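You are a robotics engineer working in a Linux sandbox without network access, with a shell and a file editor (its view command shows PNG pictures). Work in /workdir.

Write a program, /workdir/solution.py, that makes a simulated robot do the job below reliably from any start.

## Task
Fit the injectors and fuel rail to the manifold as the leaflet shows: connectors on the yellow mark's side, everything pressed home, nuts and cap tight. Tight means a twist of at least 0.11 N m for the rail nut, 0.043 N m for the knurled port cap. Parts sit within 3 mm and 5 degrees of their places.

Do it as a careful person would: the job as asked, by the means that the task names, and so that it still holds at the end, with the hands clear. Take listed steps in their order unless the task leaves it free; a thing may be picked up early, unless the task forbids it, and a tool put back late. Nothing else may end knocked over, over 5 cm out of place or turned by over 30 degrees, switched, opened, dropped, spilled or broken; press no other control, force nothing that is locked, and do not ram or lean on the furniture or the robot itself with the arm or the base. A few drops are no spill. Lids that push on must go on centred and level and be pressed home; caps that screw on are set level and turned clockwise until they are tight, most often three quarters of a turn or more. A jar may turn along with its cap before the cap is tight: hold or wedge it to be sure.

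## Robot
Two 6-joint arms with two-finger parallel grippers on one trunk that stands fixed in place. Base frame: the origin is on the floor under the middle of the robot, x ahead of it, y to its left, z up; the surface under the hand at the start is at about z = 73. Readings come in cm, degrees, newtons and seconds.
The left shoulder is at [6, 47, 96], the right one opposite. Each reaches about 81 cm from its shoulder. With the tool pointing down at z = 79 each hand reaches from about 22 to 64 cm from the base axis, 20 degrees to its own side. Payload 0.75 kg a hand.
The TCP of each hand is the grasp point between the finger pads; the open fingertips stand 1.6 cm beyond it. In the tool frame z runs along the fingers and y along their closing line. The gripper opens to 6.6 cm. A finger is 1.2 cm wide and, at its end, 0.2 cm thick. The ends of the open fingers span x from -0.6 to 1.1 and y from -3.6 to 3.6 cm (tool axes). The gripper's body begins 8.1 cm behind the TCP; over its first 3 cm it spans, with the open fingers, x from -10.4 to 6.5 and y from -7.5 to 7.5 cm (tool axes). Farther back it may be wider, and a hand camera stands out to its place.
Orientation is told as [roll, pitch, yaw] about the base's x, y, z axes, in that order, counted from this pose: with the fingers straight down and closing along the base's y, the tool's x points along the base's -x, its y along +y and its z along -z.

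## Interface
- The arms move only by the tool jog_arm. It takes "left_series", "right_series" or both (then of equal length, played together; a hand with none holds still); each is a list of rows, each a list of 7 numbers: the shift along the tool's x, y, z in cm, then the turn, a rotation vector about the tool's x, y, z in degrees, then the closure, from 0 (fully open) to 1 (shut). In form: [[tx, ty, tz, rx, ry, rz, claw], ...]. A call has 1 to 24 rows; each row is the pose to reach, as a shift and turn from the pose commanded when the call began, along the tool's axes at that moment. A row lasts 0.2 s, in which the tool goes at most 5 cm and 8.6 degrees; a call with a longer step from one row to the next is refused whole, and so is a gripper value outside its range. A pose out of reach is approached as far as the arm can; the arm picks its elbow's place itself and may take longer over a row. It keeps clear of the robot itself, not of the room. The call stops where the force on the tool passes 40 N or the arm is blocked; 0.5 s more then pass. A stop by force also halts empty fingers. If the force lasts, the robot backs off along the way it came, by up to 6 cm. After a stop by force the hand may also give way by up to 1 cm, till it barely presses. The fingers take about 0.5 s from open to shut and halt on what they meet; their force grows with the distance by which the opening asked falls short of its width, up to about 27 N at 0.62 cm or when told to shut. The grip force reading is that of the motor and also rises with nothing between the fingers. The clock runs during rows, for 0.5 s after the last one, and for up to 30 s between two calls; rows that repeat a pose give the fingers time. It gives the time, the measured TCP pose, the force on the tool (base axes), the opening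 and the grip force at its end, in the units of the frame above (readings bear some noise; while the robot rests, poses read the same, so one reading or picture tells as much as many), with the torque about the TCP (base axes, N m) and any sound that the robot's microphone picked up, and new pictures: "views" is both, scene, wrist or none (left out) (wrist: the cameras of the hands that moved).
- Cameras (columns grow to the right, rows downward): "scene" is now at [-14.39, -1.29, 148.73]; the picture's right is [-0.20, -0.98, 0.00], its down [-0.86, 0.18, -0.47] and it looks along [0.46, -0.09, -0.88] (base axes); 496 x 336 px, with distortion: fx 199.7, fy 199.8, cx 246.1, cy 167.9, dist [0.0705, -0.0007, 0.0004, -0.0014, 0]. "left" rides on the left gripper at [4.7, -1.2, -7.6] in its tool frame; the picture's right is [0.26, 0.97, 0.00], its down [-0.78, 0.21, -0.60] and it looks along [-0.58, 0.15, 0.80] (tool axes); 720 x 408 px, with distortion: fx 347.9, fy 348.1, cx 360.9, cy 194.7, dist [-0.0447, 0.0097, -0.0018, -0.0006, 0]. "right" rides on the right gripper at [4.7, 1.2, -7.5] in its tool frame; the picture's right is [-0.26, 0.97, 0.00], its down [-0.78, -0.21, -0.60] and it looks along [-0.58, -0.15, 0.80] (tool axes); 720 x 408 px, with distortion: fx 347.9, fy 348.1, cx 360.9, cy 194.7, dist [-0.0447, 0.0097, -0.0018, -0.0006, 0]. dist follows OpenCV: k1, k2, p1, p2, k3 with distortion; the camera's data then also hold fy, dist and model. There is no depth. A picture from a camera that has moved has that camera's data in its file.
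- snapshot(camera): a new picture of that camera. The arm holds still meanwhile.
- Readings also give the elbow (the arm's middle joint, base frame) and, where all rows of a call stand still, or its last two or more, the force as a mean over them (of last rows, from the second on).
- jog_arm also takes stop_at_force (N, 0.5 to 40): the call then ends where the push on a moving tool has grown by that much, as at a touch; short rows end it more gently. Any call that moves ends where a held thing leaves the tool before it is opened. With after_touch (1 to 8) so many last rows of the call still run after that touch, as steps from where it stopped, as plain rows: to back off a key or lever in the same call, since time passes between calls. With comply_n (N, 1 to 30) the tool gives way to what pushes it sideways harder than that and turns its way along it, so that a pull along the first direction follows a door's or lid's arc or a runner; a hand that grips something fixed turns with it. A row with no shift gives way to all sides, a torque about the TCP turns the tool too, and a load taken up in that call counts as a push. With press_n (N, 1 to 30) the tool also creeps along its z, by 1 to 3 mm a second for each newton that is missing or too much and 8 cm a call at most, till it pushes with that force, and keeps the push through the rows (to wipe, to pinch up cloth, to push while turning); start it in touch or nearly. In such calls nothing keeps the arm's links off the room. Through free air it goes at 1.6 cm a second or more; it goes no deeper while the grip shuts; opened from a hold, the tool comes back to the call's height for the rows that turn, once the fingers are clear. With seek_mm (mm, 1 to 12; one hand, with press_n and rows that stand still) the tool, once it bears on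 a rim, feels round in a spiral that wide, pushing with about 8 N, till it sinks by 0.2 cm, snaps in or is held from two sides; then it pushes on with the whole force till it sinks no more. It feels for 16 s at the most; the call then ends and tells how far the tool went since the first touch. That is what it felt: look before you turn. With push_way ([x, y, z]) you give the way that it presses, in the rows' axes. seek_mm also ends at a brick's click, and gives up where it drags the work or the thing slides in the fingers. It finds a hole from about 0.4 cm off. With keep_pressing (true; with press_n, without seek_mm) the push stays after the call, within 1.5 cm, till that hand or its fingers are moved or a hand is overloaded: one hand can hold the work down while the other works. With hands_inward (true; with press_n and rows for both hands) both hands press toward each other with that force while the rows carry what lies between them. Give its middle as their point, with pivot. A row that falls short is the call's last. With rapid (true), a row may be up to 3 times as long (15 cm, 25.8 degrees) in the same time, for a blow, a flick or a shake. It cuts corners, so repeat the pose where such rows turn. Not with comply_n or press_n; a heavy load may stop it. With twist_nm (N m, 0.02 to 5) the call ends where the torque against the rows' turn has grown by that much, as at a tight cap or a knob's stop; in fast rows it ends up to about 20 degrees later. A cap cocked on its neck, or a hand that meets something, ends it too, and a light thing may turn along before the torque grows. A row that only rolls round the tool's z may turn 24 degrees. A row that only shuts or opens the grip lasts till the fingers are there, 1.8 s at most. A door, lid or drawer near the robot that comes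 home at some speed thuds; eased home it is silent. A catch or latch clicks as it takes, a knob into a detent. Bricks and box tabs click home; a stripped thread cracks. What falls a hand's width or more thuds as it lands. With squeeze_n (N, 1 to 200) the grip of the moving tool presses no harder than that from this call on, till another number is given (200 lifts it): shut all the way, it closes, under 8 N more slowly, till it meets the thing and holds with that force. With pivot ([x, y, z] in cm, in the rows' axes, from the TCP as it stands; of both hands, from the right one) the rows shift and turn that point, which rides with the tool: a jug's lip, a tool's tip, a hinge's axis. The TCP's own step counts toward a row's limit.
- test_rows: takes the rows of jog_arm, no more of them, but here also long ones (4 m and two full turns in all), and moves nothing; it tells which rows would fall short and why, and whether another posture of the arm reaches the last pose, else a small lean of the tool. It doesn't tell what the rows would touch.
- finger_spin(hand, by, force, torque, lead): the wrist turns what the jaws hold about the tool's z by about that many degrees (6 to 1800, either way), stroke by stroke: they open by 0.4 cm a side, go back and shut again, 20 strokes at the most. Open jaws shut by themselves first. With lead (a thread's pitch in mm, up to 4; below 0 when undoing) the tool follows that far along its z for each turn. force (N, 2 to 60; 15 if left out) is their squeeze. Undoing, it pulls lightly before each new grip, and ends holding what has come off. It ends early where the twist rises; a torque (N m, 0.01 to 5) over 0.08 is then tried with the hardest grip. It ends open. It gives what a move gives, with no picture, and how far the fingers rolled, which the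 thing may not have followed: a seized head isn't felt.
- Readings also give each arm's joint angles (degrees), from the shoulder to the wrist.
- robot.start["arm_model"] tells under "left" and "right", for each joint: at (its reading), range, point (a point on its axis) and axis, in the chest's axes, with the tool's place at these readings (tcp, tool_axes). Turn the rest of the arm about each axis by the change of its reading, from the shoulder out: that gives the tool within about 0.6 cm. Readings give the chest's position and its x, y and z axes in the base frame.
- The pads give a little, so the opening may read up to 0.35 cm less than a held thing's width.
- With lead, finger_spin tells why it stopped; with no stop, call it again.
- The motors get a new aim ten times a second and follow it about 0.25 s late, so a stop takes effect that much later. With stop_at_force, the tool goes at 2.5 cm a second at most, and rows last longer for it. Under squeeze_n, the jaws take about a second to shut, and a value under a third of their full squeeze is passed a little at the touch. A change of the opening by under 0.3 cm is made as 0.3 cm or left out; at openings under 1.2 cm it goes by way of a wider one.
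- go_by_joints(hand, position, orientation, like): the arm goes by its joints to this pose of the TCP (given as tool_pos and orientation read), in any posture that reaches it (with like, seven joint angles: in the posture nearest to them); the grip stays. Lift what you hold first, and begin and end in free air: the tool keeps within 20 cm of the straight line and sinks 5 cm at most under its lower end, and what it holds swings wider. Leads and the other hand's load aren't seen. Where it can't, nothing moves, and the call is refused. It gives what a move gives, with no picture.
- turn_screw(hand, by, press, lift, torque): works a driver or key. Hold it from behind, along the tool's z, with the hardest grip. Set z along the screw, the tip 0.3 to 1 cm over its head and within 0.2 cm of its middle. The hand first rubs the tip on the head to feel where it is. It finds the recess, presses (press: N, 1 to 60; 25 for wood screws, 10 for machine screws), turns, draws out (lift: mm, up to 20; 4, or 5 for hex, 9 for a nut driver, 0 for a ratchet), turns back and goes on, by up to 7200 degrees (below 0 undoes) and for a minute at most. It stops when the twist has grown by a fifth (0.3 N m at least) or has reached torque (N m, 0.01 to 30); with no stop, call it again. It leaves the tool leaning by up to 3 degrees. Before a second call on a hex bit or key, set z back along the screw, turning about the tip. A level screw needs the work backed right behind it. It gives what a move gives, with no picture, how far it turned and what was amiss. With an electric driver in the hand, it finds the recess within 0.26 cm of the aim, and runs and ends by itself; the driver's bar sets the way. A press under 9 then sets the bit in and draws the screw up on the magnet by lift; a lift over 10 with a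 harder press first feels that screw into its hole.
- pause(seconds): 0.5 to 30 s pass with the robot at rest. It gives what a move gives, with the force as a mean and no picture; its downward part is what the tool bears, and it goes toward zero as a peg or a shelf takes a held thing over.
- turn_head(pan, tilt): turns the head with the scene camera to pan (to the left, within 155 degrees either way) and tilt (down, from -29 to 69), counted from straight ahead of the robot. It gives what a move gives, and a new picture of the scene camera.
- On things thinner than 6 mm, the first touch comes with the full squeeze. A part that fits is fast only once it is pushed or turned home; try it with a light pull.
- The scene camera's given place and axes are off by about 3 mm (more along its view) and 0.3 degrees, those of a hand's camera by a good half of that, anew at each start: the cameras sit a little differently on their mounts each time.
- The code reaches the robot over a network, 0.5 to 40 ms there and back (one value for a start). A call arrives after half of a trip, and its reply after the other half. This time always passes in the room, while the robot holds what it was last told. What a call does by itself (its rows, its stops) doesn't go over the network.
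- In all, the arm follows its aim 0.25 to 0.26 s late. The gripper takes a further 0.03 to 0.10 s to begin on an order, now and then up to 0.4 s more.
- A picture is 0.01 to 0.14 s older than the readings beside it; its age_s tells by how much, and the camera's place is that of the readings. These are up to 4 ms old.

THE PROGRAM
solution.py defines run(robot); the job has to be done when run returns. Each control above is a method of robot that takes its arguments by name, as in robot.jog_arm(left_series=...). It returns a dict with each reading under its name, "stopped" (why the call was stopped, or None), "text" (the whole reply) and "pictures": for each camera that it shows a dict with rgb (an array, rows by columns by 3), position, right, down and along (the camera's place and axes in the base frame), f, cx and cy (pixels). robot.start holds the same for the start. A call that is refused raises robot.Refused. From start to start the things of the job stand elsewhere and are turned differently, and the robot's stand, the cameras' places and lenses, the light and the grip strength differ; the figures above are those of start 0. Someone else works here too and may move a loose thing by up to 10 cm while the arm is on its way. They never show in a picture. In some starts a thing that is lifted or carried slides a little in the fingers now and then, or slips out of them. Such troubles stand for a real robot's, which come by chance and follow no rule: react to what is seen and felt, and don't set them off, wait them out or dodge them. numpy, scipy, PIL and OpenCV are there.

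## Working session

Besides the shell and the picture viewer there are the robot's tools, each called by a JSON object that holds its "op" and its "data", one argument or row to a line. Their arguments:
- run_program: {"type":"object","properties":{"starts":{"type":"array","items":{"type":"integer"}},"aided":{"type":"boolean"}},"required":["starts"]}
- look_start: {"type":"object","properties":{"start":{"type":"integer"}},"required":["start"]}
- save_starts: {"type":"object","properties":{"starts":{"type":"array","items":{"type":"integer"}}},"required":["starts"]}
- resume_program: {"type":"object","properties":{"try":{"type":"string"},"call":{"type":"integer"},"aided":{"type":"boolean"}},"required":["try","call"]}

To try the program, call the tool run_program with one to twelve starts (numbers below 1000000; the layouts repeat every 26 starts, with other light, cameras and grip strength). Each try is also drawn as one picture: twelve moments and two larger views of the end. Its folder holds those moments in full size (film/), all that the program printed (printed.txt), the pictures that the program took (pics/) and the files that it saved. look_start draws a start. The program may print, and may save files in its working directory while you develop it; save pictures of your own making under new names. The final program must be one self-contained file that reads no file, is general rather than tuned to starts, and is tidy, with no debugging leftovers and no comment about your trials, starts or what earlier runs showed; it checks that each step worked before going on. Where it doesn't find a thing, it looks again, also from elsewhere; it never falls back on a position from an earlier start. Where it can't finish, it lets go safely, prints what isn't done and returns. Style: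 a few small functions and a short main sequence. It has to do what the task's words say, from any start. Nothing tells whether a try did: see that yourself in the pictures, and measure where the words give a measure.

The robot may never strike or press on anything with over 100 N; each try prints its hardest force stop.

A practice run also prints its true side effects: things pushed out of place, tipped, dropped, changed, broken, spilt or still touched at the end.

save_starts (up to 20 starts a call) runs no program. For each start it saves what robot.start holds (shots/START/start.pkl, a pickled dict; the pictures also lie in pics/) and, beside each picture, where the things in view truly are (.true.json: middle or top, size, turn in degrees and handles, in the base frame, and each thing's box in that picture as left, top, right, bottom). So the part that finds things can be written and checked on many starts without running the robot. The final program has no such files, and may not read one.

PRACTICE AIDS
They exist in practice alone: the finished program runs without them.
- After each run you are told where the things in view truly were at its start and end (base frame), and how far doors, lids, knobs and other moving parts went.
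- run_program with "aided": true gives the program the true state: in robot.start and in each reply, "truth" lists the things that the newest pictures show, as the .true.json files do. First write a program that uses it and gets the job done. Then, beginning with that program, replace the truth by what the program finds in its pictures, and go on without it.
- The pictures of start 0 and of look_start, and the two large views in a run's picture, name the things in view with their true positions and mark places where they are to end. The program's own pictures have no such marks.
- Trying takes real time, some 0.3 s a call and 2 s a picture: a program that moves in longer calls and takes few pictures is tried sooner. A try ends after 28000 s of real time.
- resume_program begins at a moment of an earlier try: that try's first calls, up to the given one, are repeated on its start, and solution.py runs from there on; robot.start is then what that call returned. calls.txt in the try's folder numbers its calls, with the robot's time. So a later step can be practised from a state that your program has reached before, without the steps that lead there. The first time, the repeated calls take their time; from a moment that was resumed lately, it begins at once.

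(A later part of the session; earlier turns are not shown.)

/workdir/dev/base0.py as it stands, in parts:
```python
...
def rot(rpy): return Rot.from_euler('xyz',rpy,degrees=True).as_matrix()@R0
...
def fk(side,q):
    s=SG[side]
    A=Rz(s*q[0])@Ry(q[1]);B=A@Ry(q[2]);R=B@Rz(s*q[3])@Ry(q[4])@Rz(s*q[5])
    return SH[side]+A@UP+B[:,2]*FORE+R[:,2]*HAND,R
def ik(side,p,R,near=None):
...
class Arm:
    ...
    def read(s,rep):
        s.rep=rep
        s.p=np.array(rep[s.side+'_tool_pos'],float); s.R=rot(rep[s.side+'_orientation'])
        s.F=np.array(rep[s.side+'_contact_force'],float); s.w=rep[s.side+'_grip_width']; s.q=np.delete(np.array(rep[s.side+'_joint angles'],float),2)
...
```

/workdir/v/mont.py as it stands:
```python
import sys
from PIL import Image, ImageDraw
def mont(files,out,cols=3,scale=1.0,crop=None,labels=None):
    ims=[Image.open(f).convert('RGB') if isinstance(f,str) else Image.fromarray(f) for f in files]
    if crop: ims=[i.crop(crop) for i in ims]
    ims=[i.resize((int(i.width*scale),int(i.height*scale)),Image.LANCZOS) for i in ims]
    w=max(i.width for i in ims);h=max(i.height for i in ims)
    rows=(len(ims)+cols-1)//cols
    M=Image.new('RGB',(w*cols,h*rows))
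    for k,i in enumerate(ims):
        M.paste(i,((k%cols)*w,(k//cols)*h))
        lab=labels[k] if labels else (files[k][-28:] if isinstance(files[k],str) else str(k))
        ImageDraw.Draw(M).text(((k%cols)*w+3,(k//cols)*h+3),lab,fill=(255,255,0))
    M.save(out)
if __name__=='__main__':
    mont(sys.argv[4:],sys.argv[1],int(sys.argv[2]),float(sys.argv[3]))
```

```bash
cd /workdir; ls -la --time-style=full-iso runs/006_start17/log.pkl runs/006_start43/log.pkl runs/006_start*/pics/000_left.png; df -h /workdir | tail -1; cat > dev/t4.py <<'E'
exec(open('dev/base0.py').read())
def jac(side,q):
    p,R=fk(side,q);J=np.zeros((6,6))
    for i in range(6):
        d=np.zeros(6);d[i]=1e-3
        p2,R2=fk(side,q+d)
        J[:3,i]=(p2-p)/100/np.radians(1e-3);J[3:,i]=Rot.from_matrix(R2@R.T).as_rotvec()/np.radians(1e-3)
    return J
for run in ['006_start17','006_start43']:
  log=pickle.load(open(f'runs/{run}/log.pkl','rb'))
  for side in ['right','left']:
    E=[];T=[]
    rs=[r for r in log if r['side']==side][:56]
    qp=None
    for k,r in enumerate(rs):
        qm=np.delete(r[side+'_joint angles'],2)
        q=ik(side,r[side+'_tool_pos'],rot(r[side+'_orientation']),qm)
        tau=jac(side,q).T@np.r_[r[side+'_contact_force'],r[side+'_wrist_torque']]
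        if run.endswith('17') and side=='right': print(k,'dcmd',r['qc']-r['q0'],'err',r['qc']-q,'tau',tau)
        E.append(r['qc']-q);T.append(tau)
    E=np.array(E);T=np.array(T)
    for j in range(6):
        c=np.polyfit(T[:,j],E[:,j],1);print(run,side,j,c.round(3),np.std(E[:,j]-np.polyval(c,T[:,j])).round(3),np.percentile(E[:,j],[10,90]),np.percentile(T[:,j],[10,90]))
E
python3 dev/t4.py
```

```text
-rw-r--r-- 1 agent agent 89015167 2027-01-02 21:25:22.340360452 +0000 runs/006_start17/log.pkl
-rw-r--r-- 1 agent agent   369696 1970-01-01 00:00:00.000000000 +0000 runs/006_start17/pics/000_left.png
-rw-r--r-- 1 agent agent 89014939 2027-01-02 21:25:18.244360303 +0000 runs/006_start43/log.pkl
-rw-r--r-- 1 agent agent   395936 1970-01-01 00:00:00.000000000 +0000 runs/006_start43/pics/000_left.png
/dev/vda        252G  1.8G   80G   3% /
0 dcmd [ 0.01 -0.01  0.06  0.01 -0.05  0.04] err [-0.01 -0.76  0.35 -0.04 -0.29 -0.08] tau [-0.06  0.03 -3.91 -0.16 -2.74  0.01]
1 dcmd [ 0.39  0.28 -0.21 -0.38 -0.19  0.01] err [ 0.1  -0.52 -0.   -0.18  0.03 -0.07] tau [ 0.25 -0.29 -4.06  0.24 -2.73 -0.01]
2 dcmd [-2.33 -0.22 -1.25 -0.73 -0.54 -0.32] err [ 0.12 -0.56 -0.62 -0.33  0.    0.02] tau [-0.39  2.28  1.4  -0.07 -0.14 -0.01]
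3 dcmd [ 1.79  4.07  0.03  4.65 -2.29  0.78] err [-0.07  0.74 -0.38 -0.04 -0.04 -0.09] tau [ 0.08 -0.47  1.35 -0.12  1.52 -0.  ]
4 dcmd [ 0.09  0.01 -0.07 -0.09 -0.05  0.02] err [ 0.    0.75 -0.47 -0.13 -0.07 -0.08] tau [ 0.32 -0.28  1.48 -0.03  1.56 -0.02]
5 dcmd [-0.3  -0.06 -0.05  0.16  0.06  0.11] err [-0.11  0.61 -0.54 -0.04  0.17  0.23] tau [ 0.36  1.16  4.16 -0.14  2.45  0.  ]
6 dcmd [-0.65 -0.13  0.78  1.49 -1.26  1.51] err [-0.14  0.47  0.11  0.2  -0.06  0.01] tau [ 0.05 -1.71 -1.93 -0.03 -0.38 -0.07]
7 dcmd [ 4.13  1.34  0.86 -3.5   5.85  4.4 ] err [ 0.1   0.7   0.   -0.18  0.42  0.15] tau [-0.4  -1.44 -1.46 -0.03 -0.55 -0.01]
8 dcmd [ 0.18  0.13  0.04 -0.12 -0.    0.07] err [ 0.21  0.9  -0.13 -0.27  0.44  0.05] tau [-0.14 -1.11 -1.05  0.02 -0.16 -0.04]
9 dcmd [-0.39  0.12  0.13  0.21 -0.36 -0.2 ] err [-0.18  0.72 -0.03 -0.05  0.05 -0.13] tau [-0.13 -1.25 -0.25  0.14  0.74  0.04]
10 dcmd [-0.44 -1.17  1.74 -0.5   0.33 -0.26] err [-0.01 -0.47  0.26 -0.21  0.21  0.1 ] tau [ 0.18 -0.16 -3.63  0.2  -2.87 -0.01]
11 dcmd [ 3.1   2.75  0.59 -7.21 -1.28 -1.44] err [ 0.06  0.79  0.26 -0.19 -0.12 -0.02] tau [-0.32 -1.34 -1.08 -0.11  0.15  0.04]
12 dcmd [ 0.1  -0.06  0.18 -0.13 -0.07  0.09] err [ 0.19  0.77  0.08 -0.39  0.08  0.09] tau [-0.22 -1.69 -1.43 -0.05  0.1   0.05]
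13 dcmd [ 0.01  0.6   0.06 -0.19 -0.11 -0.33] err [-0.01  0.65  0.21  0.01  0.03 -0.18] tau [ 0.01 -1.55 -0.96  0.05  0.4   0.04]
14 dcmd [-1.28  0.63  0.58  1.29 -0.75  1.69] err [-0.14  0.91 -0.1   0.09  0.2   0.12] tau [ 0.14 -1.59 -1.32 -0.13  0.09 -0.01]
15 dcmd [-3.48  1.55 -3.32  0.31  0.42 -0.4 ] err [ 0.14  0.66 -0.41  0.02  0.14 -0.1 ] tau [-0.34  0.48  3.35 -0.11  2.04 -0.04]
16 dcmd [ 0.02 -0.06 -0.13 -0.14  0.05  0.1 ] err [ 0.14  0.61 -0.39 -0.12  0.02 -0.  ] tau [-0.17  1.06  3.81 -0.01  2.1  -0.01]
17 dcmd [-0.05 -0.32  0.26 -0.38 -0.21  0.19] err [ 0.09  0.25 -0.06 -0.2  -0.01 -0.01] tau [ 0.19 -0.02  0.14  0.22  0.33 -0.02]
18 dcmd [-2.25  0.39 -0.58  0.11 -0.08  0.2 ] err [ 0.11  0.62 -0.4  -0.18 -0.13  0.38] tau [-0.1   0.98  3.94  0.05  2.53 -0.  ]
19 dcmd [ 2.35 -6.23  4.13  4.75  2.11 -0.04] err [ 0.14 -0.68  0.09  0.07  0.42  0.14] tau [ 0.09  0.12 -3.74 -0.14 -3.1  -0.01]
20 dcmd [ 0.08  0.08  0.01 -0.14 -0.01 -0.08] err [ 0.22 -0.6   0.1  -0.07  0.41  0.06] tau [-0.31 -0.03 -3.92 -0.34 -3.14 -0.04]
21 dcmd [-0.43  0.08 -0.17 -0.31 -0.31  0.08] err [-0.07 -0.49 -0.1  -0.36  0.09  0.27] tau [ 0.07  0.81 -1.24  0.16 -1.4   0.03]
22 dcmd [ 0.36  1.32 -0.01  1.04  1.4   1.15] err [ 0.14  0.83 -0.11  0.07  0.35  0.45] tau [ 0.12 -0.68  0.32 -0.16  0.39 -0.04]
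23 dcmd [-8.01  2.11 -1.09  1.17 -0.9  -2.95] err [ 0.06  0.68 -0.65 -0.04  0.14  0.15] tau [ 0.25  0.8   3.56 -0.11  2.43 -0.01]
24 dcmd [ 0.03 -0.04 -0.19 -0.01 -0.08  0.11] err [ 0.08  0.51 -0.34 -0.06  0.04  0.31] tau [ 0.22  0.94  3.84 -0.13  2.1   0.  ]
25 dcmd [-0.09  0.03 -0.25 -0.15 -0.   -0.45] err [ 0.01  0.5  -0.52 -0.33  0.02 -0.01] tau [0.4  0.52 2.72 0.01 1.92 0.  ]
26 dcmd [ 0.3  -0.11 -1.19 -2.4   0.51 -0.3 ] err [ 0.31  0.35 -0.59 -0.47  0.45  0.07] tau [-0.19  1.14  3.41  0.04  1.71  0.02]
27 dcmd [ 1.38 -3.28  4.7   0.45 -1.52 -6.76] err [ 0.25 -0.67  0.18 -0.28  0.06  0.07] tau [-0.15  0.14 -3.79 -0.15 -2.59 -0.  ]
28 dcmd [0.16 0.09 0.11 0.   0.09 0.04] err [ 0.3  -0.4  -0.15 -0.25  0.42  0.28] tau [ 0.03  0.28 -2.3  -0.14 -2.04  0.01]
29 dcmd [ 0.18 -0.05 -0.44  0.31 -0.58 -0.07] err [ 0.2  -0.48 -0.48 -0.14  0.11  0.22] tau [-0.08  1.63  0.08 -0.2  -0.6  -0.03]
30 dcmd [-0.2  -1.04  0.61 -0.2  -0.44  0.52] err [-0.02 -0.74  0.16 -0.3  -0.08  0.43] tau [ 0.1   0.42 -3.28  0.04 -2.43 -0.01]
31 dcmd [ 0.78  3.73 -2.18 -1.11 -6.39 -3.09] err [ 0.12  0.61 -0.51 -0.4  -0.05 -0.23] tau [-0.26  0.64  3.31  0.06  2.42  0.04]
32 dcmd [ 0.11 -0.01 -0.03  0.16 -0.13 -0.06] err [ 0.23  0.57 -0.51 -0.29  0.05  0.11] tau [-0.24  0.46  2.63 -0.25  1.98 -0.03]
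33 dcmd [-0.14  0.18 -0.2  -0.18 -0.48  0.22] err [ 0.12  0.53 -0.44 -0.34 -0.21  0.33] tau [-0.31  0.73  3.78  0.02  2.69 -0.02]
34 dcmd [ 0.81 -0.48  0.16 -1.29 -0.47  1.38] err [ 0.13  0.07 -0.28 -0.42  0.    0.1 ] tau [-0.17  0.23  0.04  0.05  0.16  0.03]
35 dcmd [ 1.84  4.78 -4.48  3.27  2.59  3.31] err [ 0.03  0.91 -0.99 -0.02  0.62  0.27] tau [ 0.07  1.    3.96 -0.14  2.33 -0.04]
36 dcmd [-0.   -0.06 -0.09  0.31 -0.01 -0.2 ] err [-0.01  0.82 -0.84 -0.01  0.43 -0.  ] tau [ 0.35  0.83  3.59  0.    2.13 -0.  ]
37 dcmd [-0.19  0.2  -0.15  0.41  0.3  -0.05] err [-0.04  0.7  -0.67 -0.17  0.33  0.34] tau [0.48 1.17 3.91 0.05 2.32 0.01]
38 dcmd [-0.47 -1.   -0.7  -1.47  1.2   1.59] err [-0.14 -0.32 -0.64 -0.32  0.25  0.07] tau [-0.04  1.6   1.86  0.09  0.4  -0.02]
39 dcmd [-2.92 -7.66 -4.71 -2.62 -8.18 -4.14] err [ 0.16 -0.67 -0.61 -0.69 -0.21  0.09] tau [ 0.02  2.78  1.43  0.09 -0.02  0.04]
40 dcmd [ 19.94  28.11 -29.06   3.16  16.74  18.03] err [-0.23  0.76 -1.11  0.27  0.71  0.38] tau [ 0.27  2.19  4.88  0.01  3.81 -0.05]
41 dcmd [ -5.35 -16.07  31.51  -0.   -15.44  -5.35] err [ 0.16 -0.95  0.37  0.16 -0.03  0.12] tau [-0.49 -0.44 -4.06 -0.3  -2.88 -0.01]
42 dcmd [  6.11 -11.4   24.37 -10.78 -24.98 -17.95] err [ 0.15 -0.73  0.23 -0.1   0.08 -0.25] tau [ 0.4   0.42 -3.5   0.04 -2.28  0.09]
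43 dcmd [ 14.76  18.09 -25.74 -15.84  16.85  48.47] err [-0.03  0.77 -0.92  0.02  0.45  0.18] tau [-1.08  0.47  3.52  0.49  2.44  0.04]
44 dcmd [-12.02 -25.72  46.69  -0.82 -43.92 -43.95] err [-0.33 -0.57  0.26  1.22 -0.24 -1.54] tau [ 0.48  0.83 -2.71 -0.04 -1.41  0.1 ]
45 dcmd [ -26.27    1.66   -2.44   64.52    8.   -112.73] err [-0.02  0.62 -0.83 -0.3   0.57  0.56] tau [ 0.61  0.32  2.9  -0.43  1.22 -0.1 ]
46 dcmd [ 31.24   6.05 -15.93 -60.12   3.37 170.98] err [ 0.04  0.73 -0.68 -0.01  0.24  0.18] tau [-0.55  0.17  2.95  0.32  1.66  0.11]
47 dcmd [ -6.31   6.33 -18.19   8.61   9.43  45.51] err [-0.01  0.6  -0.54  0.1   0.05  0.41] tau [-0.13  0.61  3.5   0.13  1.98 -0.08]
48 dcmd [-5.08  0.53 -2.94  3.77  1.3  22.58] err [-0.04  0.54 -0.49  0.17  0.01  0.22] tau [ 0.12  0.05  1.89  0.01  1.38 -0.08]
49 dcmd [   2.99   -9.01   27.06  -34.93  -27.7  -323.53] err [ 0.06 -0.68  0.27 -0.29 -0.13  0.13] tau [ 1.14  1.74 -2.2  -0.22 -1.2  -0.1 ]
50 dcmd [ -9.38  26.97 -57.62  43.99  59.02 311.88] err [-0.15  0.52 -0.27  0.05 -0.05  0.24] tau [ 0.36  2.1   5.18  0.07  3.84 -0.01]
51 dcmd [  8.82 -19.6   37.63  -6.24 -27.01 -47.38] err [ 0.21 -0.86  0.15 -0.3   0.07  0.22] tau [ 0.15  0.65 -3.43 -0.02 -2.37  0.05]
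52 dcmd [ -3.71 -13.1   26.34  -0.2  -13.56 -92.08] err [-0.28 -0.53  0.19  0.42  0.05 -0.63] tau [ 0.17  0.47 -3.38 -0.11 -2.   -0.  ]
53 dcmd [-11.66   0.46  -2.08   6.65   0.82 -76.34] err [-0.2   0.19 -0.76  0.15  0.55 -0.23] tau [ 0.23  1.39  2.4  -0.06  0.8  -0.09]
54 dcmd [ -2.98   8.77 -18.14   1.63   9.34 -64.07] err [ 0.01  0.74 -0.7  -0.58  0.33  0.47] tau [ 0.12  0.62  3.47 -0.12  1.89 -0.08]
55 dcmd [  3.54   6.11 -12.45  -1.53   6.37 -35.73] err [ 0.17  0.73 -0.71 -0.47  0.27 -0.14] tau [-0.3   1.34  4.41 -0.02  2.49  0.02]
006_start17 right 0 [-0.15  0.04] 0.134 [-0.15  0.21] [-0.33  0.38]
006_start17 right 1 [-0.15  0.27] 0.598 [-0.68  0.78] [-1.29  1.62]
006_start17 right 2 [-0.12 -0.21] 0.188 [-0.73  0.24] [-3.68  3.92]
006_start17 right 3 [-0.11 -0.12] 0.28 [-0.4   0.15] [-0.18  0.15]
006_start17 right 4 [0.02 0.13] 0.227 [-0.12  0.44] [-2.66  2.45]
006_start17 right 5 [-2.92  0.06] 0.273 [-0.16  0.38] [-0.07  0.04]
006_start17 left 0 [-0.07 -0.03] 0.14 [-0.19  0.16] [-0.41  0.35]
006_start17 left 1 [-0.03 -0.32] 0.671 [-1.16  0.46] [-0.28  2.05]
006_start17 left 2 [-0.12  0.01] 0.279 [-0.69  0.52] [-3.95  3.98]
006_start17 left 3 [-0.49  0.25] 0.262 [-0.03  0.66] [-0.19  0.22]
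006_start17 left 4 [ 0.04 -0.16] 0.288 [-0.47  0.27] [-2.84  2.61]
006_start17 left 5 [ 0.24 -0.14] 0.2 [-0.48  0.07] [-0.04  0.05]
006_start43 right 0 [-0.12  0.02] 0.152 [-0.21  0.19] [-0.27  0.32]
006_start43 right 1 [-0.13  0.12] 0.592 [-0.86  0.65] [-1.17  1.95]
006_start43 right 2 [-0.11  0.01] 0.241 [-0.52  0.49] [-3.47  3.81]
006_start43 right 3 [-0.31 -0.06] 0.264 [-0.32  0.27] [-0.22  0.22]
006_start43 right 4 [ 0.02 -0.09] 0.285 [-0.49  0.31] [-2.34  2.49]
006_start43 right 5 [-4.45 -0.05] 0.251 [-0.39  0.23] [-0.04  0.05]
006_start43 left 0 [-0.14 -0.04] 0.155 [-0.24  0.18] [-0.35  0.42]
006_start43 left 1 [ 0.06 -0.5 ] 0.654 [-1.23  0.32] [-0.39  2.05]
006_start43 left 2 [-0.11  0.07] 0.273 [-0.52  0.52] [-4.04  4.11]
006_start43 left 3 [-0.34  0.31] 0.28 [-0.05  0.61] [-0.18  0.14]
006_start43 left 4 [-0.   -0.19] 0.275 [-0.53  0.17] [-3.25  2.56]
006_start43 left 5 [-2.12 -0.14] 0.286 [-0.44  0.17] [-0.05  0.05]
```

```bash
cd /workdir; cat > dev/t4.py <<'E'
exec(open('dev/base0.py').read())
def jac(side,q):
    p,R=fk(side,q);J=np.zeros((6,6))
    for i in range(6):
        d=np.zeros(6);d[i]=1e-3
        p2,R2=fk(side,q+d)
        J[:3,i]=(p2-p)/100/np.radians(1e-3);J[3:,i]=Rot.from_matrix(R2@R.T).as_rotvec()/np.radians(1e-3)
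    return J
for run in ['006_start17']:
  log=pickle.load(open(f'runs/{run}/log.pkl','rb'))
  for side in ['right']:
    rs=[r for r in log if r['side']==side][:70]
    for k,r in enumerate(rs):
        if 24<k<40: continue
        qm=np.delete(r[side+'_joint angles'],2)
        q=ik(side,r[side+'_tool_pos'],rot(r[side+'_orientation']),qm)
        p,R=fk(side,qm)
        c=r['pictures'].get(side) if r.get('pictures') else None
        ex=''
        if c:
            Rc=np.array([c['right'],c['down'],c['along']]).T
            ex=((np.array(c['position'])-r[side+'_tool_pos'])@rot(r[side+'_orientation']),(np.array(c['position'])-p)@R)
        print(k,'e',r['qc']-qm,'pose-fk',r[side+'_tool_pos']-p,Rot.from_matrix(rot(r[side+'_orientation'])@R.T).as_rotvec(degrees=True),'F',r[side+'_contact_force'],r[side+'_wrist_torque'],*ex)
E
python3 dev/t4.py
```

```text
0 e [ 0.03 -0.75  0.33 -0.09 -0.38 -0.05] pose-fk [ 0.02  0.04 -0.  ] [ 0.04 -0.1   0.01] F [10.3, 11.6, 2.8] [-0.36, 0.13, -0.01]
1 e [ 0.12 -0.47 -0.08 -0.17  0.03  0.06] pose-fk [0.01 0.04 0.01] [ 0.03 -0.01 -0.11] F [9.5, 11.8, 3.3] [-0.13, 0.29, 0.01]
2 e [ 0.19 -0.59 -0.63 -0.4  -0.01  0.05] pose-fk [-0.02  0.02  0.02] [-0.01 -0.08  0.05] F [1.2, -0.1, -5.2] [0.08, 0.07, 0.01]
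3 e [-0.02  0.78 -0.5  -0.05 -0.   -0.07] pose-fk [-0.    0.05  0.03] [ 0.02 -0.04  0.04] F [-4.0, -4.6, 1.2] [-0.31, 0.11, 0.02]
4 e [ 0.07  0.79 -0.57 -0.24 -0.05 -0.05] pose-fk [0.01 0.04 0.02] [-0.04 -0.11  0.05] F [-4.3, -4.2, 0.9] [-0.35, 0.15, 0.04]
5 e [-0.13  0.53 -0.42 -0.08  0.02  0.26] pose-fk [ 0.02 -0.02 -0.  ] [ 0.05 -0.1  -0.05] F [-9.2, -9.7, -4.3] [0.06, -0.27, -0.02]
6 e [-0.09  0.4   0.16  0.11 -0.14  0.17] pose-fk [-0.01  0.01  0.02] [ 0.01 -0.12 -0.1 ] F [2.2, 2.5, 4.8] [-0.3, 0.12, 0.09]
7 e [ 0.15  0.64  0.02 -0.19  0.4   0.17] pose-fk [-0.03  0.02  0.03] [ 0.04 -0.03  0.03] F [1.7, 0.7, 2.8] [0.31, -0.08, -0.01]
8 e [ 0.23  0.78 -0.04 -0.31  0.4   0.13] pose-fk [-0.02 -0.03  0.05] [ 0.02 -0.08 -0.06] F [1.1, 0.8, 2.8] [0.02, 0.09, 0.03]
9 e [-0.16  0.69 -0.01 -0.1   0.05 -0.07] pose-fk [-0.   -0.01  0.01] [-0.03 -0.05 -0.04] F [-0.9, -1.5, 3.6] [-0.15, 0.32, -0.05]
10 e [ 0.   -0.48  0.23 -0.19  0.28  0.17] pose-fk [-0.02  0.    0.02] [-0.02  0.03 -0.06] F [7.7, 10.6, 0.2] [0.26, -0.13, -0.01]
11 e [ 0.1   0.77  0.31 -0.31 -0.11  0.04] pose-fk [-0.   -0.03 -0.01] [-0.11 -0.07  0.01] F [1.3, 0.7, 3.9] [-0.18, 0.24, -0.08]
12 e [ 0.2   0.71  0.1  -0.44  0.03  0.13] pose-fk [0.01 0.   0.03] [ 0.05 -0.1  -0.01] F [1.4, 1.3, 4.8] [-0.19, 0.27, -0.1]
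13 e [ 0.02  0.71  0.15 -0.03  0.11 -0.1 ] pose-fk [-0.    0.   -0.01] [-0.09 -0.   -0.05] F [0.1, 0.5, 4.5] [-0.22, 0.26, -0.09]
14 e [-0.16  0.84 -0.07  0.07  0.16  0.19] pose-fk [ 0.02 -0.02  0.03] [ 0.04 -0.08 -0.08] F [0.8, 1.5, 4.4] [-0.27, 0.08, 0.0]
15 e [ 0.16  0.59 -0.38 -0.02  0.08 -0.11] pose-fk [0.01 0.   0.03] [ 0.04 -0.09  0.04] F [-7.6, -9.7, -1.6] [0.21, -0.27, 0.08]
16 e [ 0.17  0.54 -0.42 -0.16 -0.07 -0.01] pose-fk [0.02 0.04 0.07] [ 0.12 -0.15  0.05] F [-8.2, -9.7, -2.9] [0.18, -0.27, 0.05]
17 e [ 0.12  0.21 -0.05 -0.25 -0.08  0.08] pose-fk [0.01 0.03 0.02] [ 0.05 -0.12 -0.03] F [-0.5, 0.2, 0.7] [-0.13, 0.28, -0.03]
18 e [ 0.07  0.7  -0.43 -0.24 -0.06  0.38] pose-fk [ 0.03 -0.04 -0.03] [-0.12  0.03 -0.02] F [-8.9, -9.3, -1.9] [-0.09, -0.03, 0.01]
19 e [ 0.12 -0.73  0.1   0.01  0.35  0.23] pose-fk [ 0.04 -0.01  0.02] [ 0.03 -0.13 -0.11] F [9.0, 10.7, -0.7] [0.15, -0.31, 0.04]
20 e [ 0.2  -0.64  0.1  -0.13  0.34  0.16] pose-fk [ 0.04 -0.01  0.02] [ 0.03 -0.13 -0.11] F [10.0, 10.3, -0.3] [0.15, -0.3, 0.06]
21 e [-0.03 -0.56 -0.07 -0.44  0.02  0.34] pose-fk [0.01 0.   0.03] [ 0.02 -0.14 -0.01] F [4.1, 5.2, -1.9] [0.09, 0.05, -0.05]
22 e [ 0.13  0.76 -0.08 -0.    0.33  0.49] pose-fk [ 0.02 -0.02  0.04] [ 0.   -0.1  -0.03] F [-2.2, -2.4, 0.9] [0.1, -0.32, 0.07]
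23 e [ 0.02  0.77 -0.67 -0.03  0.13  0.24] pose-fk [ 0.03 -0.01 -0.05] [-0.04  0.04 -0.14] F [-8.6, -7.2, -1.2] [-0.3, 0.11, 0.05]
24 e [ 0.05  0.53 -0.36 -0.14  0.05  0.35] pose-fk [ 0.04 -0.03 -0.  ] [-0.06 -0.06 -0.06] F [-9.8, -8.3, -3.0] [0.08, -0.34, 0.02]
40 e [-0.18  0.77 -1.16  0.2   0.79  0.42] pose-fk [-0.03  0.    0.02] [-0.06 -0.04  0.  ] F [-9.5, -18.1, -3.9] [0.21, -0.2, 0.05] [ 4.7   1.27 -7.48] [ 4.73  1.28 -7.49]
41 e [ 0.17 -0.99  0.35  0.1  -0.05  0.17] pose-fk [0.02 0.01 0.04] [ 0.04 -0.09 -0.02] F [9.1, 12.5, 0.0] [-0.22, 0.02, 0.01] [ 4.68  1.28 -7.48] [ 4.67  1.29 -7.51]
42 e [ 0.08 -0.79  0.32 -0.08  0.06 -0.18] pose-fk [ 0.02 -0.06  0.  ] [ 0.02  0.03 -0.14] F [5.6, 12.1, -2.3] [-0.17, 0.16, -0.11] [ 4.66  1.28 -7.46] [ 4.67  1.23 -7.47]
43 e [ 0.05  0.79 -0.92 -0.02  0.52  0.29] pose-fk [-0.05 -0.   -0.01] [-0.04 -0.03 -0.04] F [-2.6, -13.4, 0.4] [0.24, 0.14, 0.07] [ 4.68  1.27 -7.48] [ 4.74  1.28 -7.49]
44 e [-0.27 -0.63  0.26  1.06 -0.31 -1.36] pose-fk [-0.02  0.05  0.06] [ 0.13 -0.07  0.02] F [3.8, 10.3, -3.7] [-0.15, 0.05, -0.16] [ 4.67  1.28 -7.49] [ 4.64  1.32 -7.52]
45 e [-0.05  0.63 -0.77 -0.12  0.49  0.51] pose-fk [ 0.01 -0.   -0.01] [ 0.08  0.05 -0.14] F [-6.9, -5.6, 0.4] [0.0, -0.29, -0.05] [ 4.66  1.27 -7.51] [ 4.67  1.28 -7.49]
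46 e [ 0.09  0.78 -0.71 -0.13  0.27  0.39] pose-fk [-0.02  0.02 -0.03] [-0.01 -0.02 -0.07] F [-3.0, -9.4, 0.6] [0.05, 0.11, -0.06] [ 4.7   1.26 -7.49] [ 4.73  1.27 -7.46]
47 e [-0.02  0.61 -0.5   0.07  0.1   0.5 ] pose-fk [ 0.01 -0.04 -0.05] [-0.08  0.05 -0.1 ] F [-5.4, -11.0, -1.4] [0.22, -0.17, 0.11] [ 4.7   1.24 -7.49] [ 4.66  1.23 -7.45]
48 e [-0.    0.54 -0.54  0.14  0.1   0.28] pose-fk [-0.03  0.01  0.02] [-0.03  0.01 -0.01] F [-4.0, -5.9, 0.2] [-0.21, -0.02, 0.0] [ 4.7   1.29 -7.49] [ 4.72  1.27 -7.51]
49 e [-0.01 -0.67  0.22  0.01 -0.1  -0.15] pose-fk [ 0.04 -0.02 -0.  ] [-0.01  0.07 -0.06] F [4.4, 11.7, -3.9] [-0.24, -0.11, -0.1] [ 4.65  1.25 -7.5 ] [ 4.65  1.31 -7.48]
50 e [-0.19  0.6  -0.4   0.1   0.12  0.23] pose-fk [ 0.01 -0.02 -0.02] [-0.07  0.11 -0.03] F [-12.8, -16.3, -3.5] [0.22, -0.3, 0.0] [ 4.68  1.28 -7.48] [ 4.67  1.3  -7.45]
51 e [ 0.23 -0.89  0.13 -0.43  0.01  0.25] pose-fk [0.02 0.02 0.05] [ 0.04 -0.15  0.05] F [6.9, 13.0, -2.0] [-0.23, 0.18, -0.07] [ 4.67  1.28 -7.51] [ 4.68  1.3  -7.54]
52 e [-0.27 -0.6   0.27  0.36 -0.05 -0.53] pose-fk [-0.   -0.01  0.01] [ 0.07 -0.05 -0.04] F [6.3, 10.6, -2.9] [-0.14, 0.02, -0.03] [ 4.63  1.27 -7.51] [ 4.65  1.27 -7.52]
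53 e [-0.23  0.16 -0.71  0.21  0.48 -0.27] pose-fk [ 0. -0.  0.] [ 0.06 -0.01 -0.01] F [-3.5, -3.2, -3.3] [0.15, -0.3, 0.06] [ 4.69  1.27 -7.46] [ 4.7   1.27 -7.46]
54 e [-0.01  0.73 -0.75 -0.46  0.42  0.36] pose-fk [-0.02  0.01  0.02] [0.02 0.08 0.04] F [-8.0, -7.7, -1.0] [0.1, -0.27, 0.04] [ 4.68  1.26 -7.49] [ 4.67  1.25 -7.51]
55 e [ 0.14  0.74 -0.7  -0.4   0.29 -0.17] pose-fk [-0.   -0.02 -0.02] [ 0.    0.08 -0.03] F [-8.9, -10.6, -2.5] [0.24, -0.15, 0.0] [ 4.67  1.24 -7.48] [ 4.67  1.27 -7.46]
56 e [ 0.07 -0.59  0.18  0.09 -0.05 -0.38] pose-fk [-0.05  0.03 -0.05] [-0.02  0.08 -0.03] F [5.7, 10.6, -2.8] [-0.14, 0.05, -0.2] [ 4.72  1.31 -7.51] [ 4.66  1.29 -7.49]
57 e [-0.12  0.52 -0.34  0.27  0.12  0.21] pose-fk [-0.02 -0.01  0.01] [ 0.08  0.08 -0.14] F [-7.6, -8.4, -1.8] [0.08, -0.28, 0.06] [ 4.71  1.27 -7.49] [ 4.7  1.3 -7.5]
58 e [ 0.12  0.83 -0.8  -0.1   0.47  0.42] pose-fk [0.04 0.02 0.01] [ 0.03 -0.1  -0.07] F [-6.7, -11.7, -1.7] [0.25, -0.03, -0.02] [ 4.67  1.26 -7.49] [ 4.64  1.28 -7.49]
59 e [-0.21 -0.79  0.18 -0.07 -0.13 -0.  ] pose-fk [-0.01 -0.03 -0.01] [ 0.07  0.06 -0.04] F [11.3, 6.7, -2.7] [-0.22, 0.21, 0.16] [ 4.66  1.29 -7.49] [ 4.7   1.3  -7.48]
60 e [-0.13  0.74 -0.92  0.09  0.68  0.14] pose-fk [ 0.   -0.02 -0.01] [ 0.01 -0.07 -0.04] F [-5.2, -14.7, -0.4] [0.24, 0.06, 0.0] [ 4.69  1.3  -7.5 ] [ 4.69  1.29 -7.49]
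61 e [ 0.2   0.64 -0.43  0.08  0.24 -0.34] pose-fk [0.   0.01 0.  ] [-0.07 -0.04  0.05] F [-14.4, -15.0, -4.8] [0.1, -0.25, -0.08] [ 4.7   1.28 -7.44] [ 4.71  1.29 -7.44]
62 e [-0.02  0.35  0.22 -0.58  0.28  0.57] pose-fk [-0.01  0.   -0.03] [ 0.    0.01 -0.06] F [2.5, 0.9, 4.5] [-0.25, 0.22, 0.1] [ 4.68  1.27 -7.5 ] [ 4.68  1.27 -7.46]
63 e [-0.12  0.35  0.22 -0.58  0.38  0.47] pose-fk [-0.01 -0.03 -0.04] [-0.11 -0.   -0.13] F [2.9, -0.1, 3.8] [-0.05, 0.33, 0.01] [ 4.67  1.26 -7.51] [ 4.67  1.26 -7.47]
64 e [-0.12  0.35  0.22 -0.58  0.38  0.47] pose-fk [-0.01 -0.03 -0.04] [-0.11 -0.   -0.13] F [0.0, -0.1, 2.1] [0.18, -0.2, -0.07] [ 4.67  1.26 -7.51] [ 4.67  1.26 -7.47]
65 e [-0.12  0.35  0.22 -0.58  0.38  0.47] pose-fk [-0.01 -0.03 -0.04] [-0.11 -0.   -0.13] F [-0.5, 0.4, 2.4] [0.18, -0.15, -0.07] [ 4.67  1.26 -7.51] [ 4.67  1.26 -7.47]
66 e [-0.12  0.35  0.22 -0.58  0.38  0.47] pose-fk [-0.01 -0.03 -0.04] [-0.11 -0.   -0.13] F [-0.5, -0.6, 1.0] [0.17, -0.17, -0.04] [ 4.67  1.26 -7.51] [ 4.67  1.26 -7.47]
67 e [-0.12  0.35  0.22 -0.58  0.38  0.47] pose-fk [-0.01 -0.03 -0.04] [-0.11 -0.   -0.13] F [-0.5, 0.8, 2.4] [0.14, -0.21, -0.1] [ 4.67  1.26 -7.51] [ 4.67  1.26 -7.47]
68 e [-0.12  0.35  0.22 -0.58  0.38  0.47] pose-fk [-0.01 -0.03 -0.04] [-0.11 -0.   -0.13] F [-0.4, -0.4, 3.6] [0.17, -0.16, -0.09] [ 4.67  1.26 -7.51] [ 4.67  1.26 -7.47]
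69 e [-0.12  0.35  0.22 -0.58  0.38  0.47] pose-fk [-0.01 -0.03 -0.04] [-0.11 -0.   -0.13] F [-0.7, -0.2, 2.8] [0.2, -0.19, -0.09] [ 4.68  1.26 -7.5 ] [ 4.68  1.26 -7.47]
```

```bash
cd /workdir; python3 -c "
import pickle,sys
sys.path.insert(0,'v')
from mont import mont
log=pickle.load(open('runs/006_start43/log.pkl','rb'))
idx=[i for i,r in enumerate(log) if r.get('pictures')]
print(idx); print([(i,log[i][log[i]['side']+'_grip_width']) for i in range(61,70)])
im=lambda i:log[i]['pictures'][log[i]['side']]['rgb']
s=[63,64,65,66,68,69]
mont([im(i) for i in s],'v/a.png',3,0.9,labels=[str(i) for i in s])
s=[i for i in idx if 69<i<90]+[i for i in idx if i>155]
mont([im(i) for i in s],'v/b.png',6,0.45,labels=[str(i) for i in s])
"
```

```text
[40, 41, 42, 43, 44, 45, 46, 47, 48, 49, 50, 51, 52, 53, 54, 55, 56, 57, 58, 59, 60, 61, 62, 63, 64, 65, 66, 67, 68, 69, 70, 71, 72, 73, 74, 75, 76, 77, 78, 79, 80, 81, 82, 83, 84, 85, 126, 127, 128, 129, 130, 131, 132, 133, 134, 135, 136, 137, 138, 139, 140, 141, 142, 143, 144, 145, 146, 147, 148, 149, 150, 151, 152, 153, 154, 155, 156, 157, 158, 159, 160, 161, 162, 163, 164, 165, 166, 167, 168, 169, 170, 171, 172, 173, 174, 175, 176, 177, 178, 179]
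[(61, 6.61), (62, 5.28), (63, 3.99), (64, 2.58), (65, 2.01), (66, 1.29), (67, 0.61), (68, 0.0), (69, 6.61)]
```

View /workdir/v/a.png

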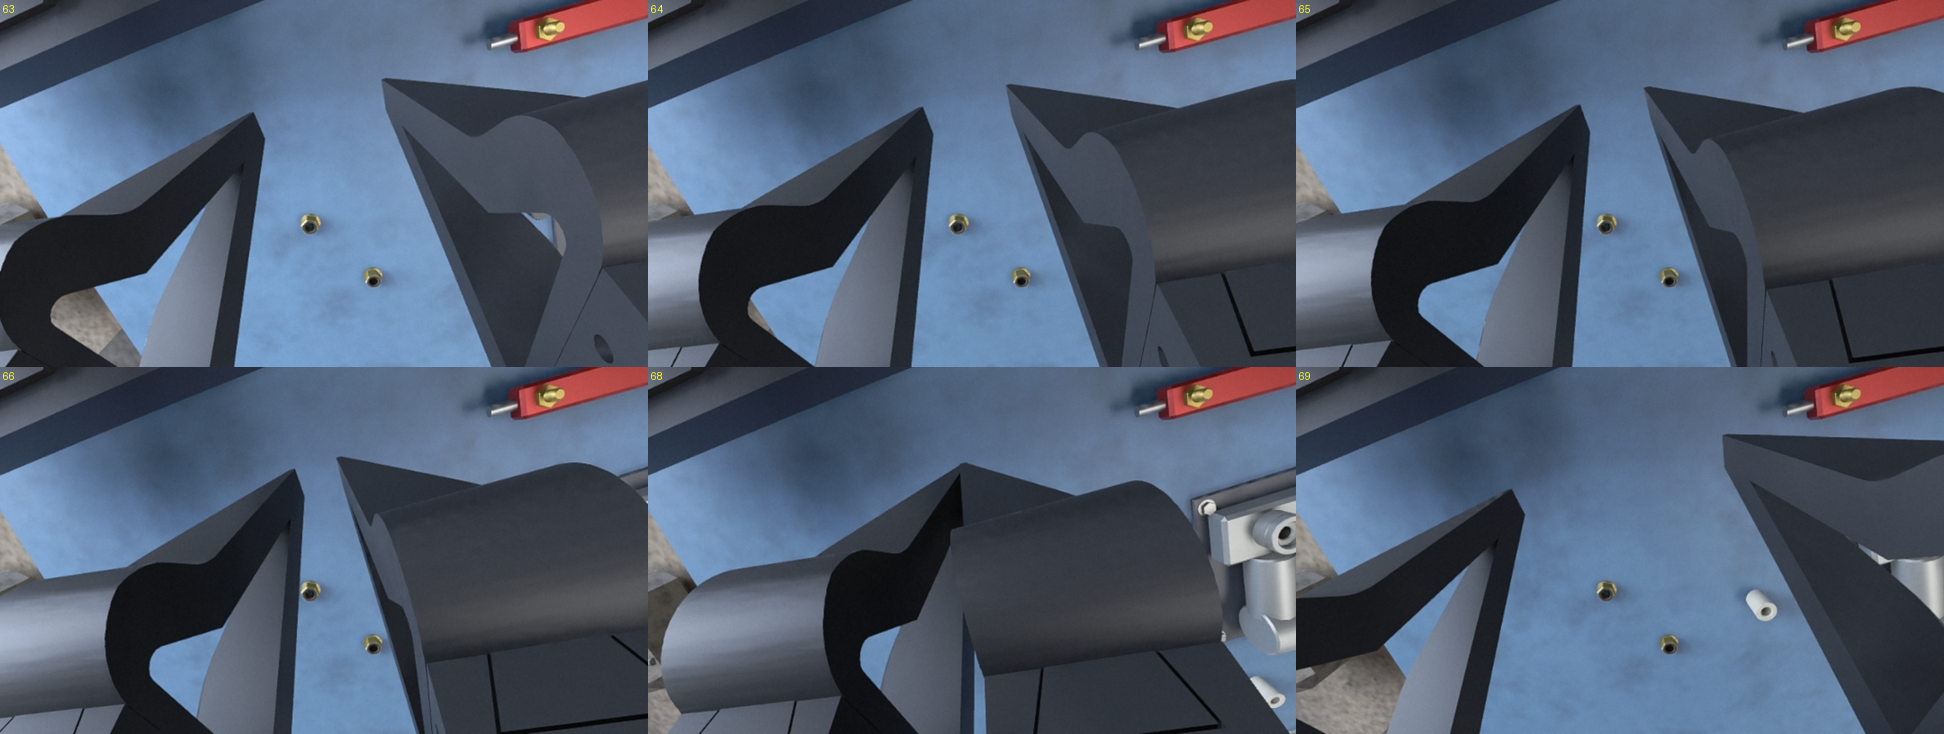

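View /workdir/v/b.png

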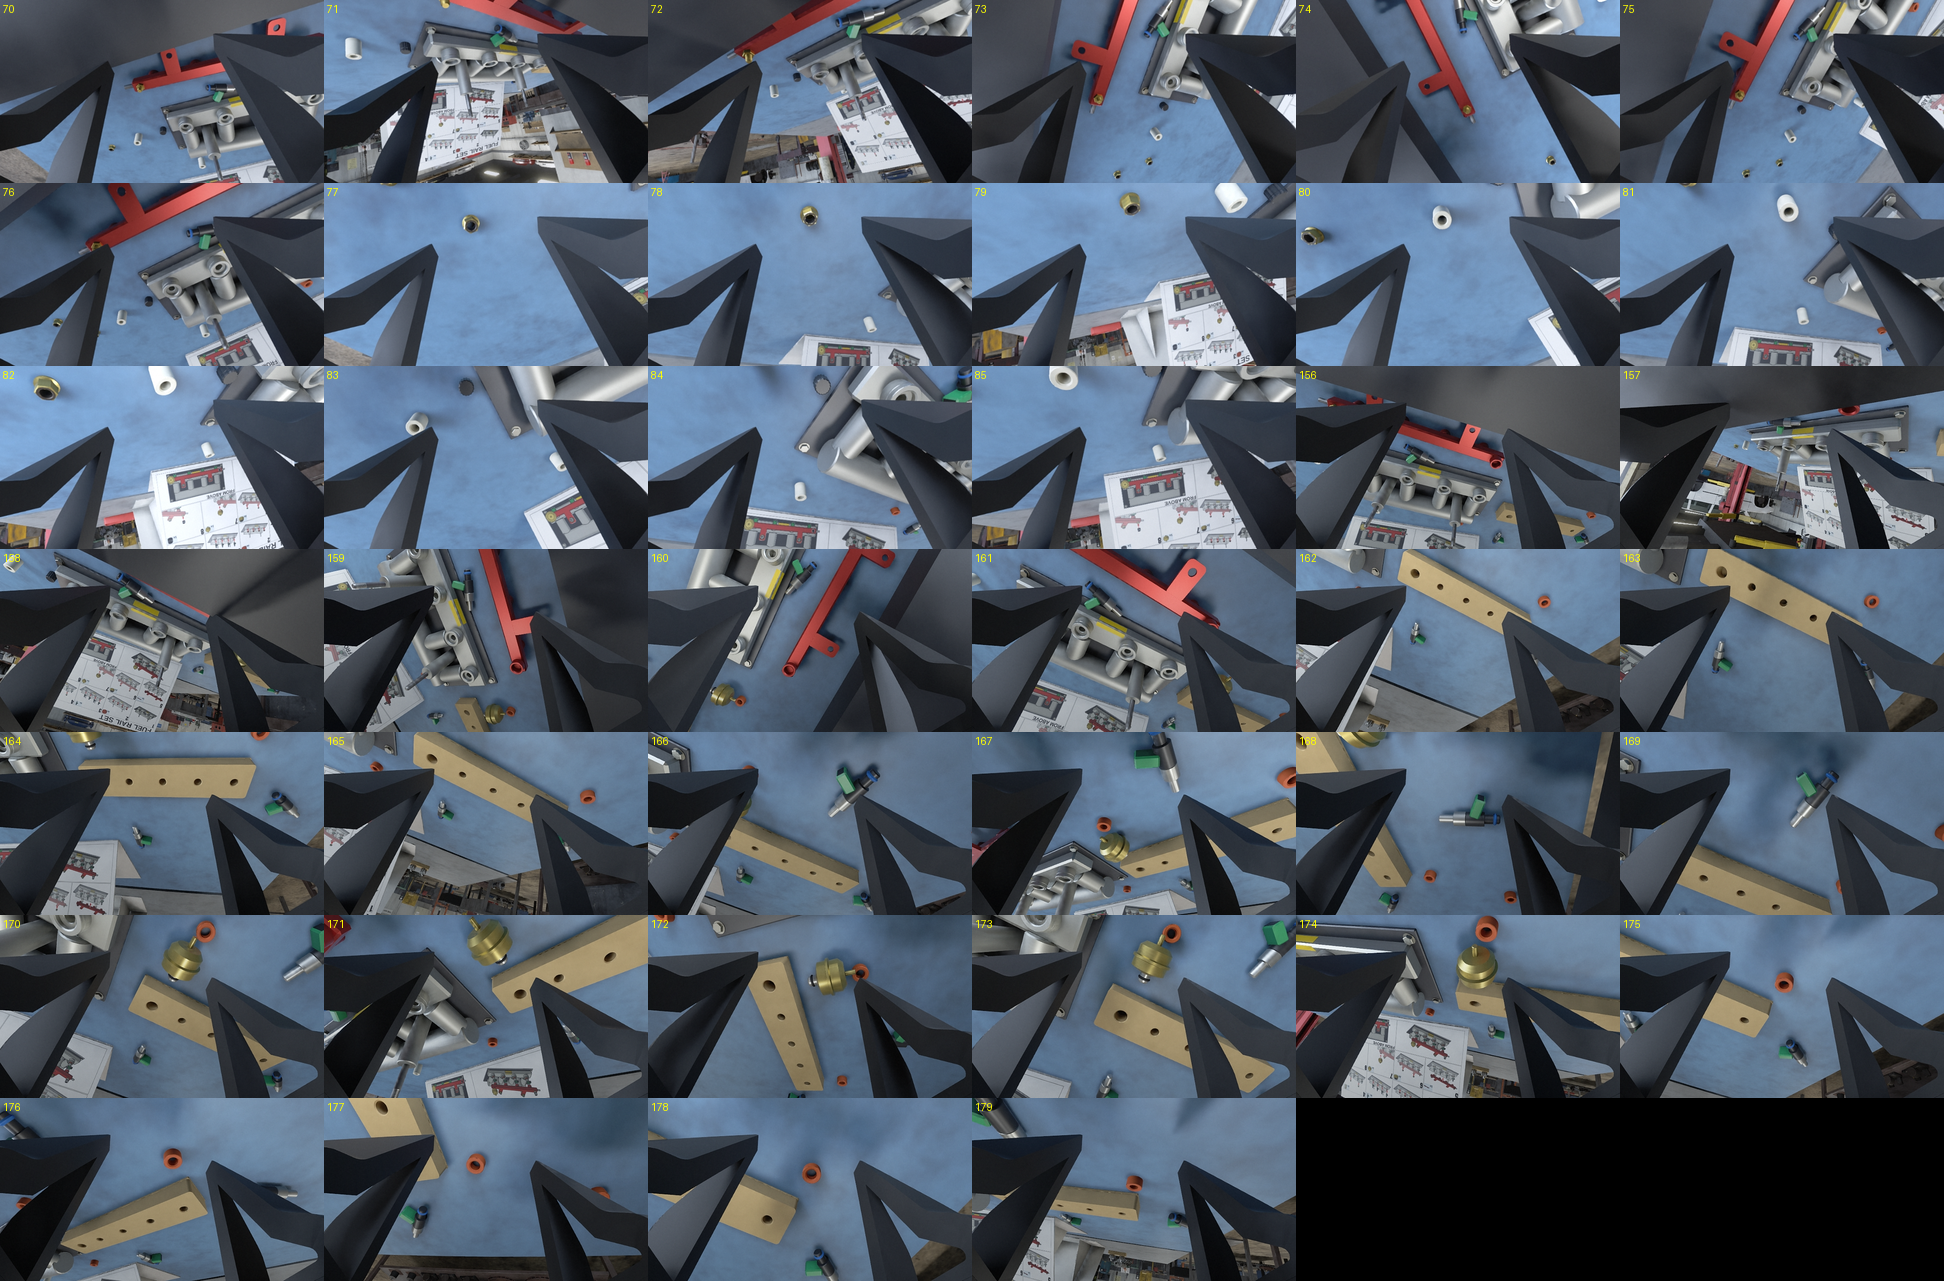

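```bash
cd /workdir; python3 -c "
import pickle,sys,cv2
sys.path.insert(0,'v')
from mont import mont
log=pickle.load(open('runs/006_start43/log.pkl','rb'))
im=lambda i:log[i]['pictures'][log[i]['side']]['rgb']
def cr(i,u,v,r=80):
    u=min(max(u,r),720-r);v=min(max(v,r),408-r)
    return cv2.resize(im(i)[v-r:v+r,u-r:u+r],(480,480),interpolation=cv2.INTER_CUBIC)
mont([cr(168,385,180),cr(169,430,150,90),cr(166,455,130,90),cr(167,420,60),cr(173,400,90,70),cr(172,425,140,70),cr(170,410,90),cr(171,365,60,70),cr(79,350,45,45),cr(82,100,45,45),cr(81,372,55,45),cr(84,385,45,45)],'v/a.png',4,1)
"
```

```text
(no output)
```

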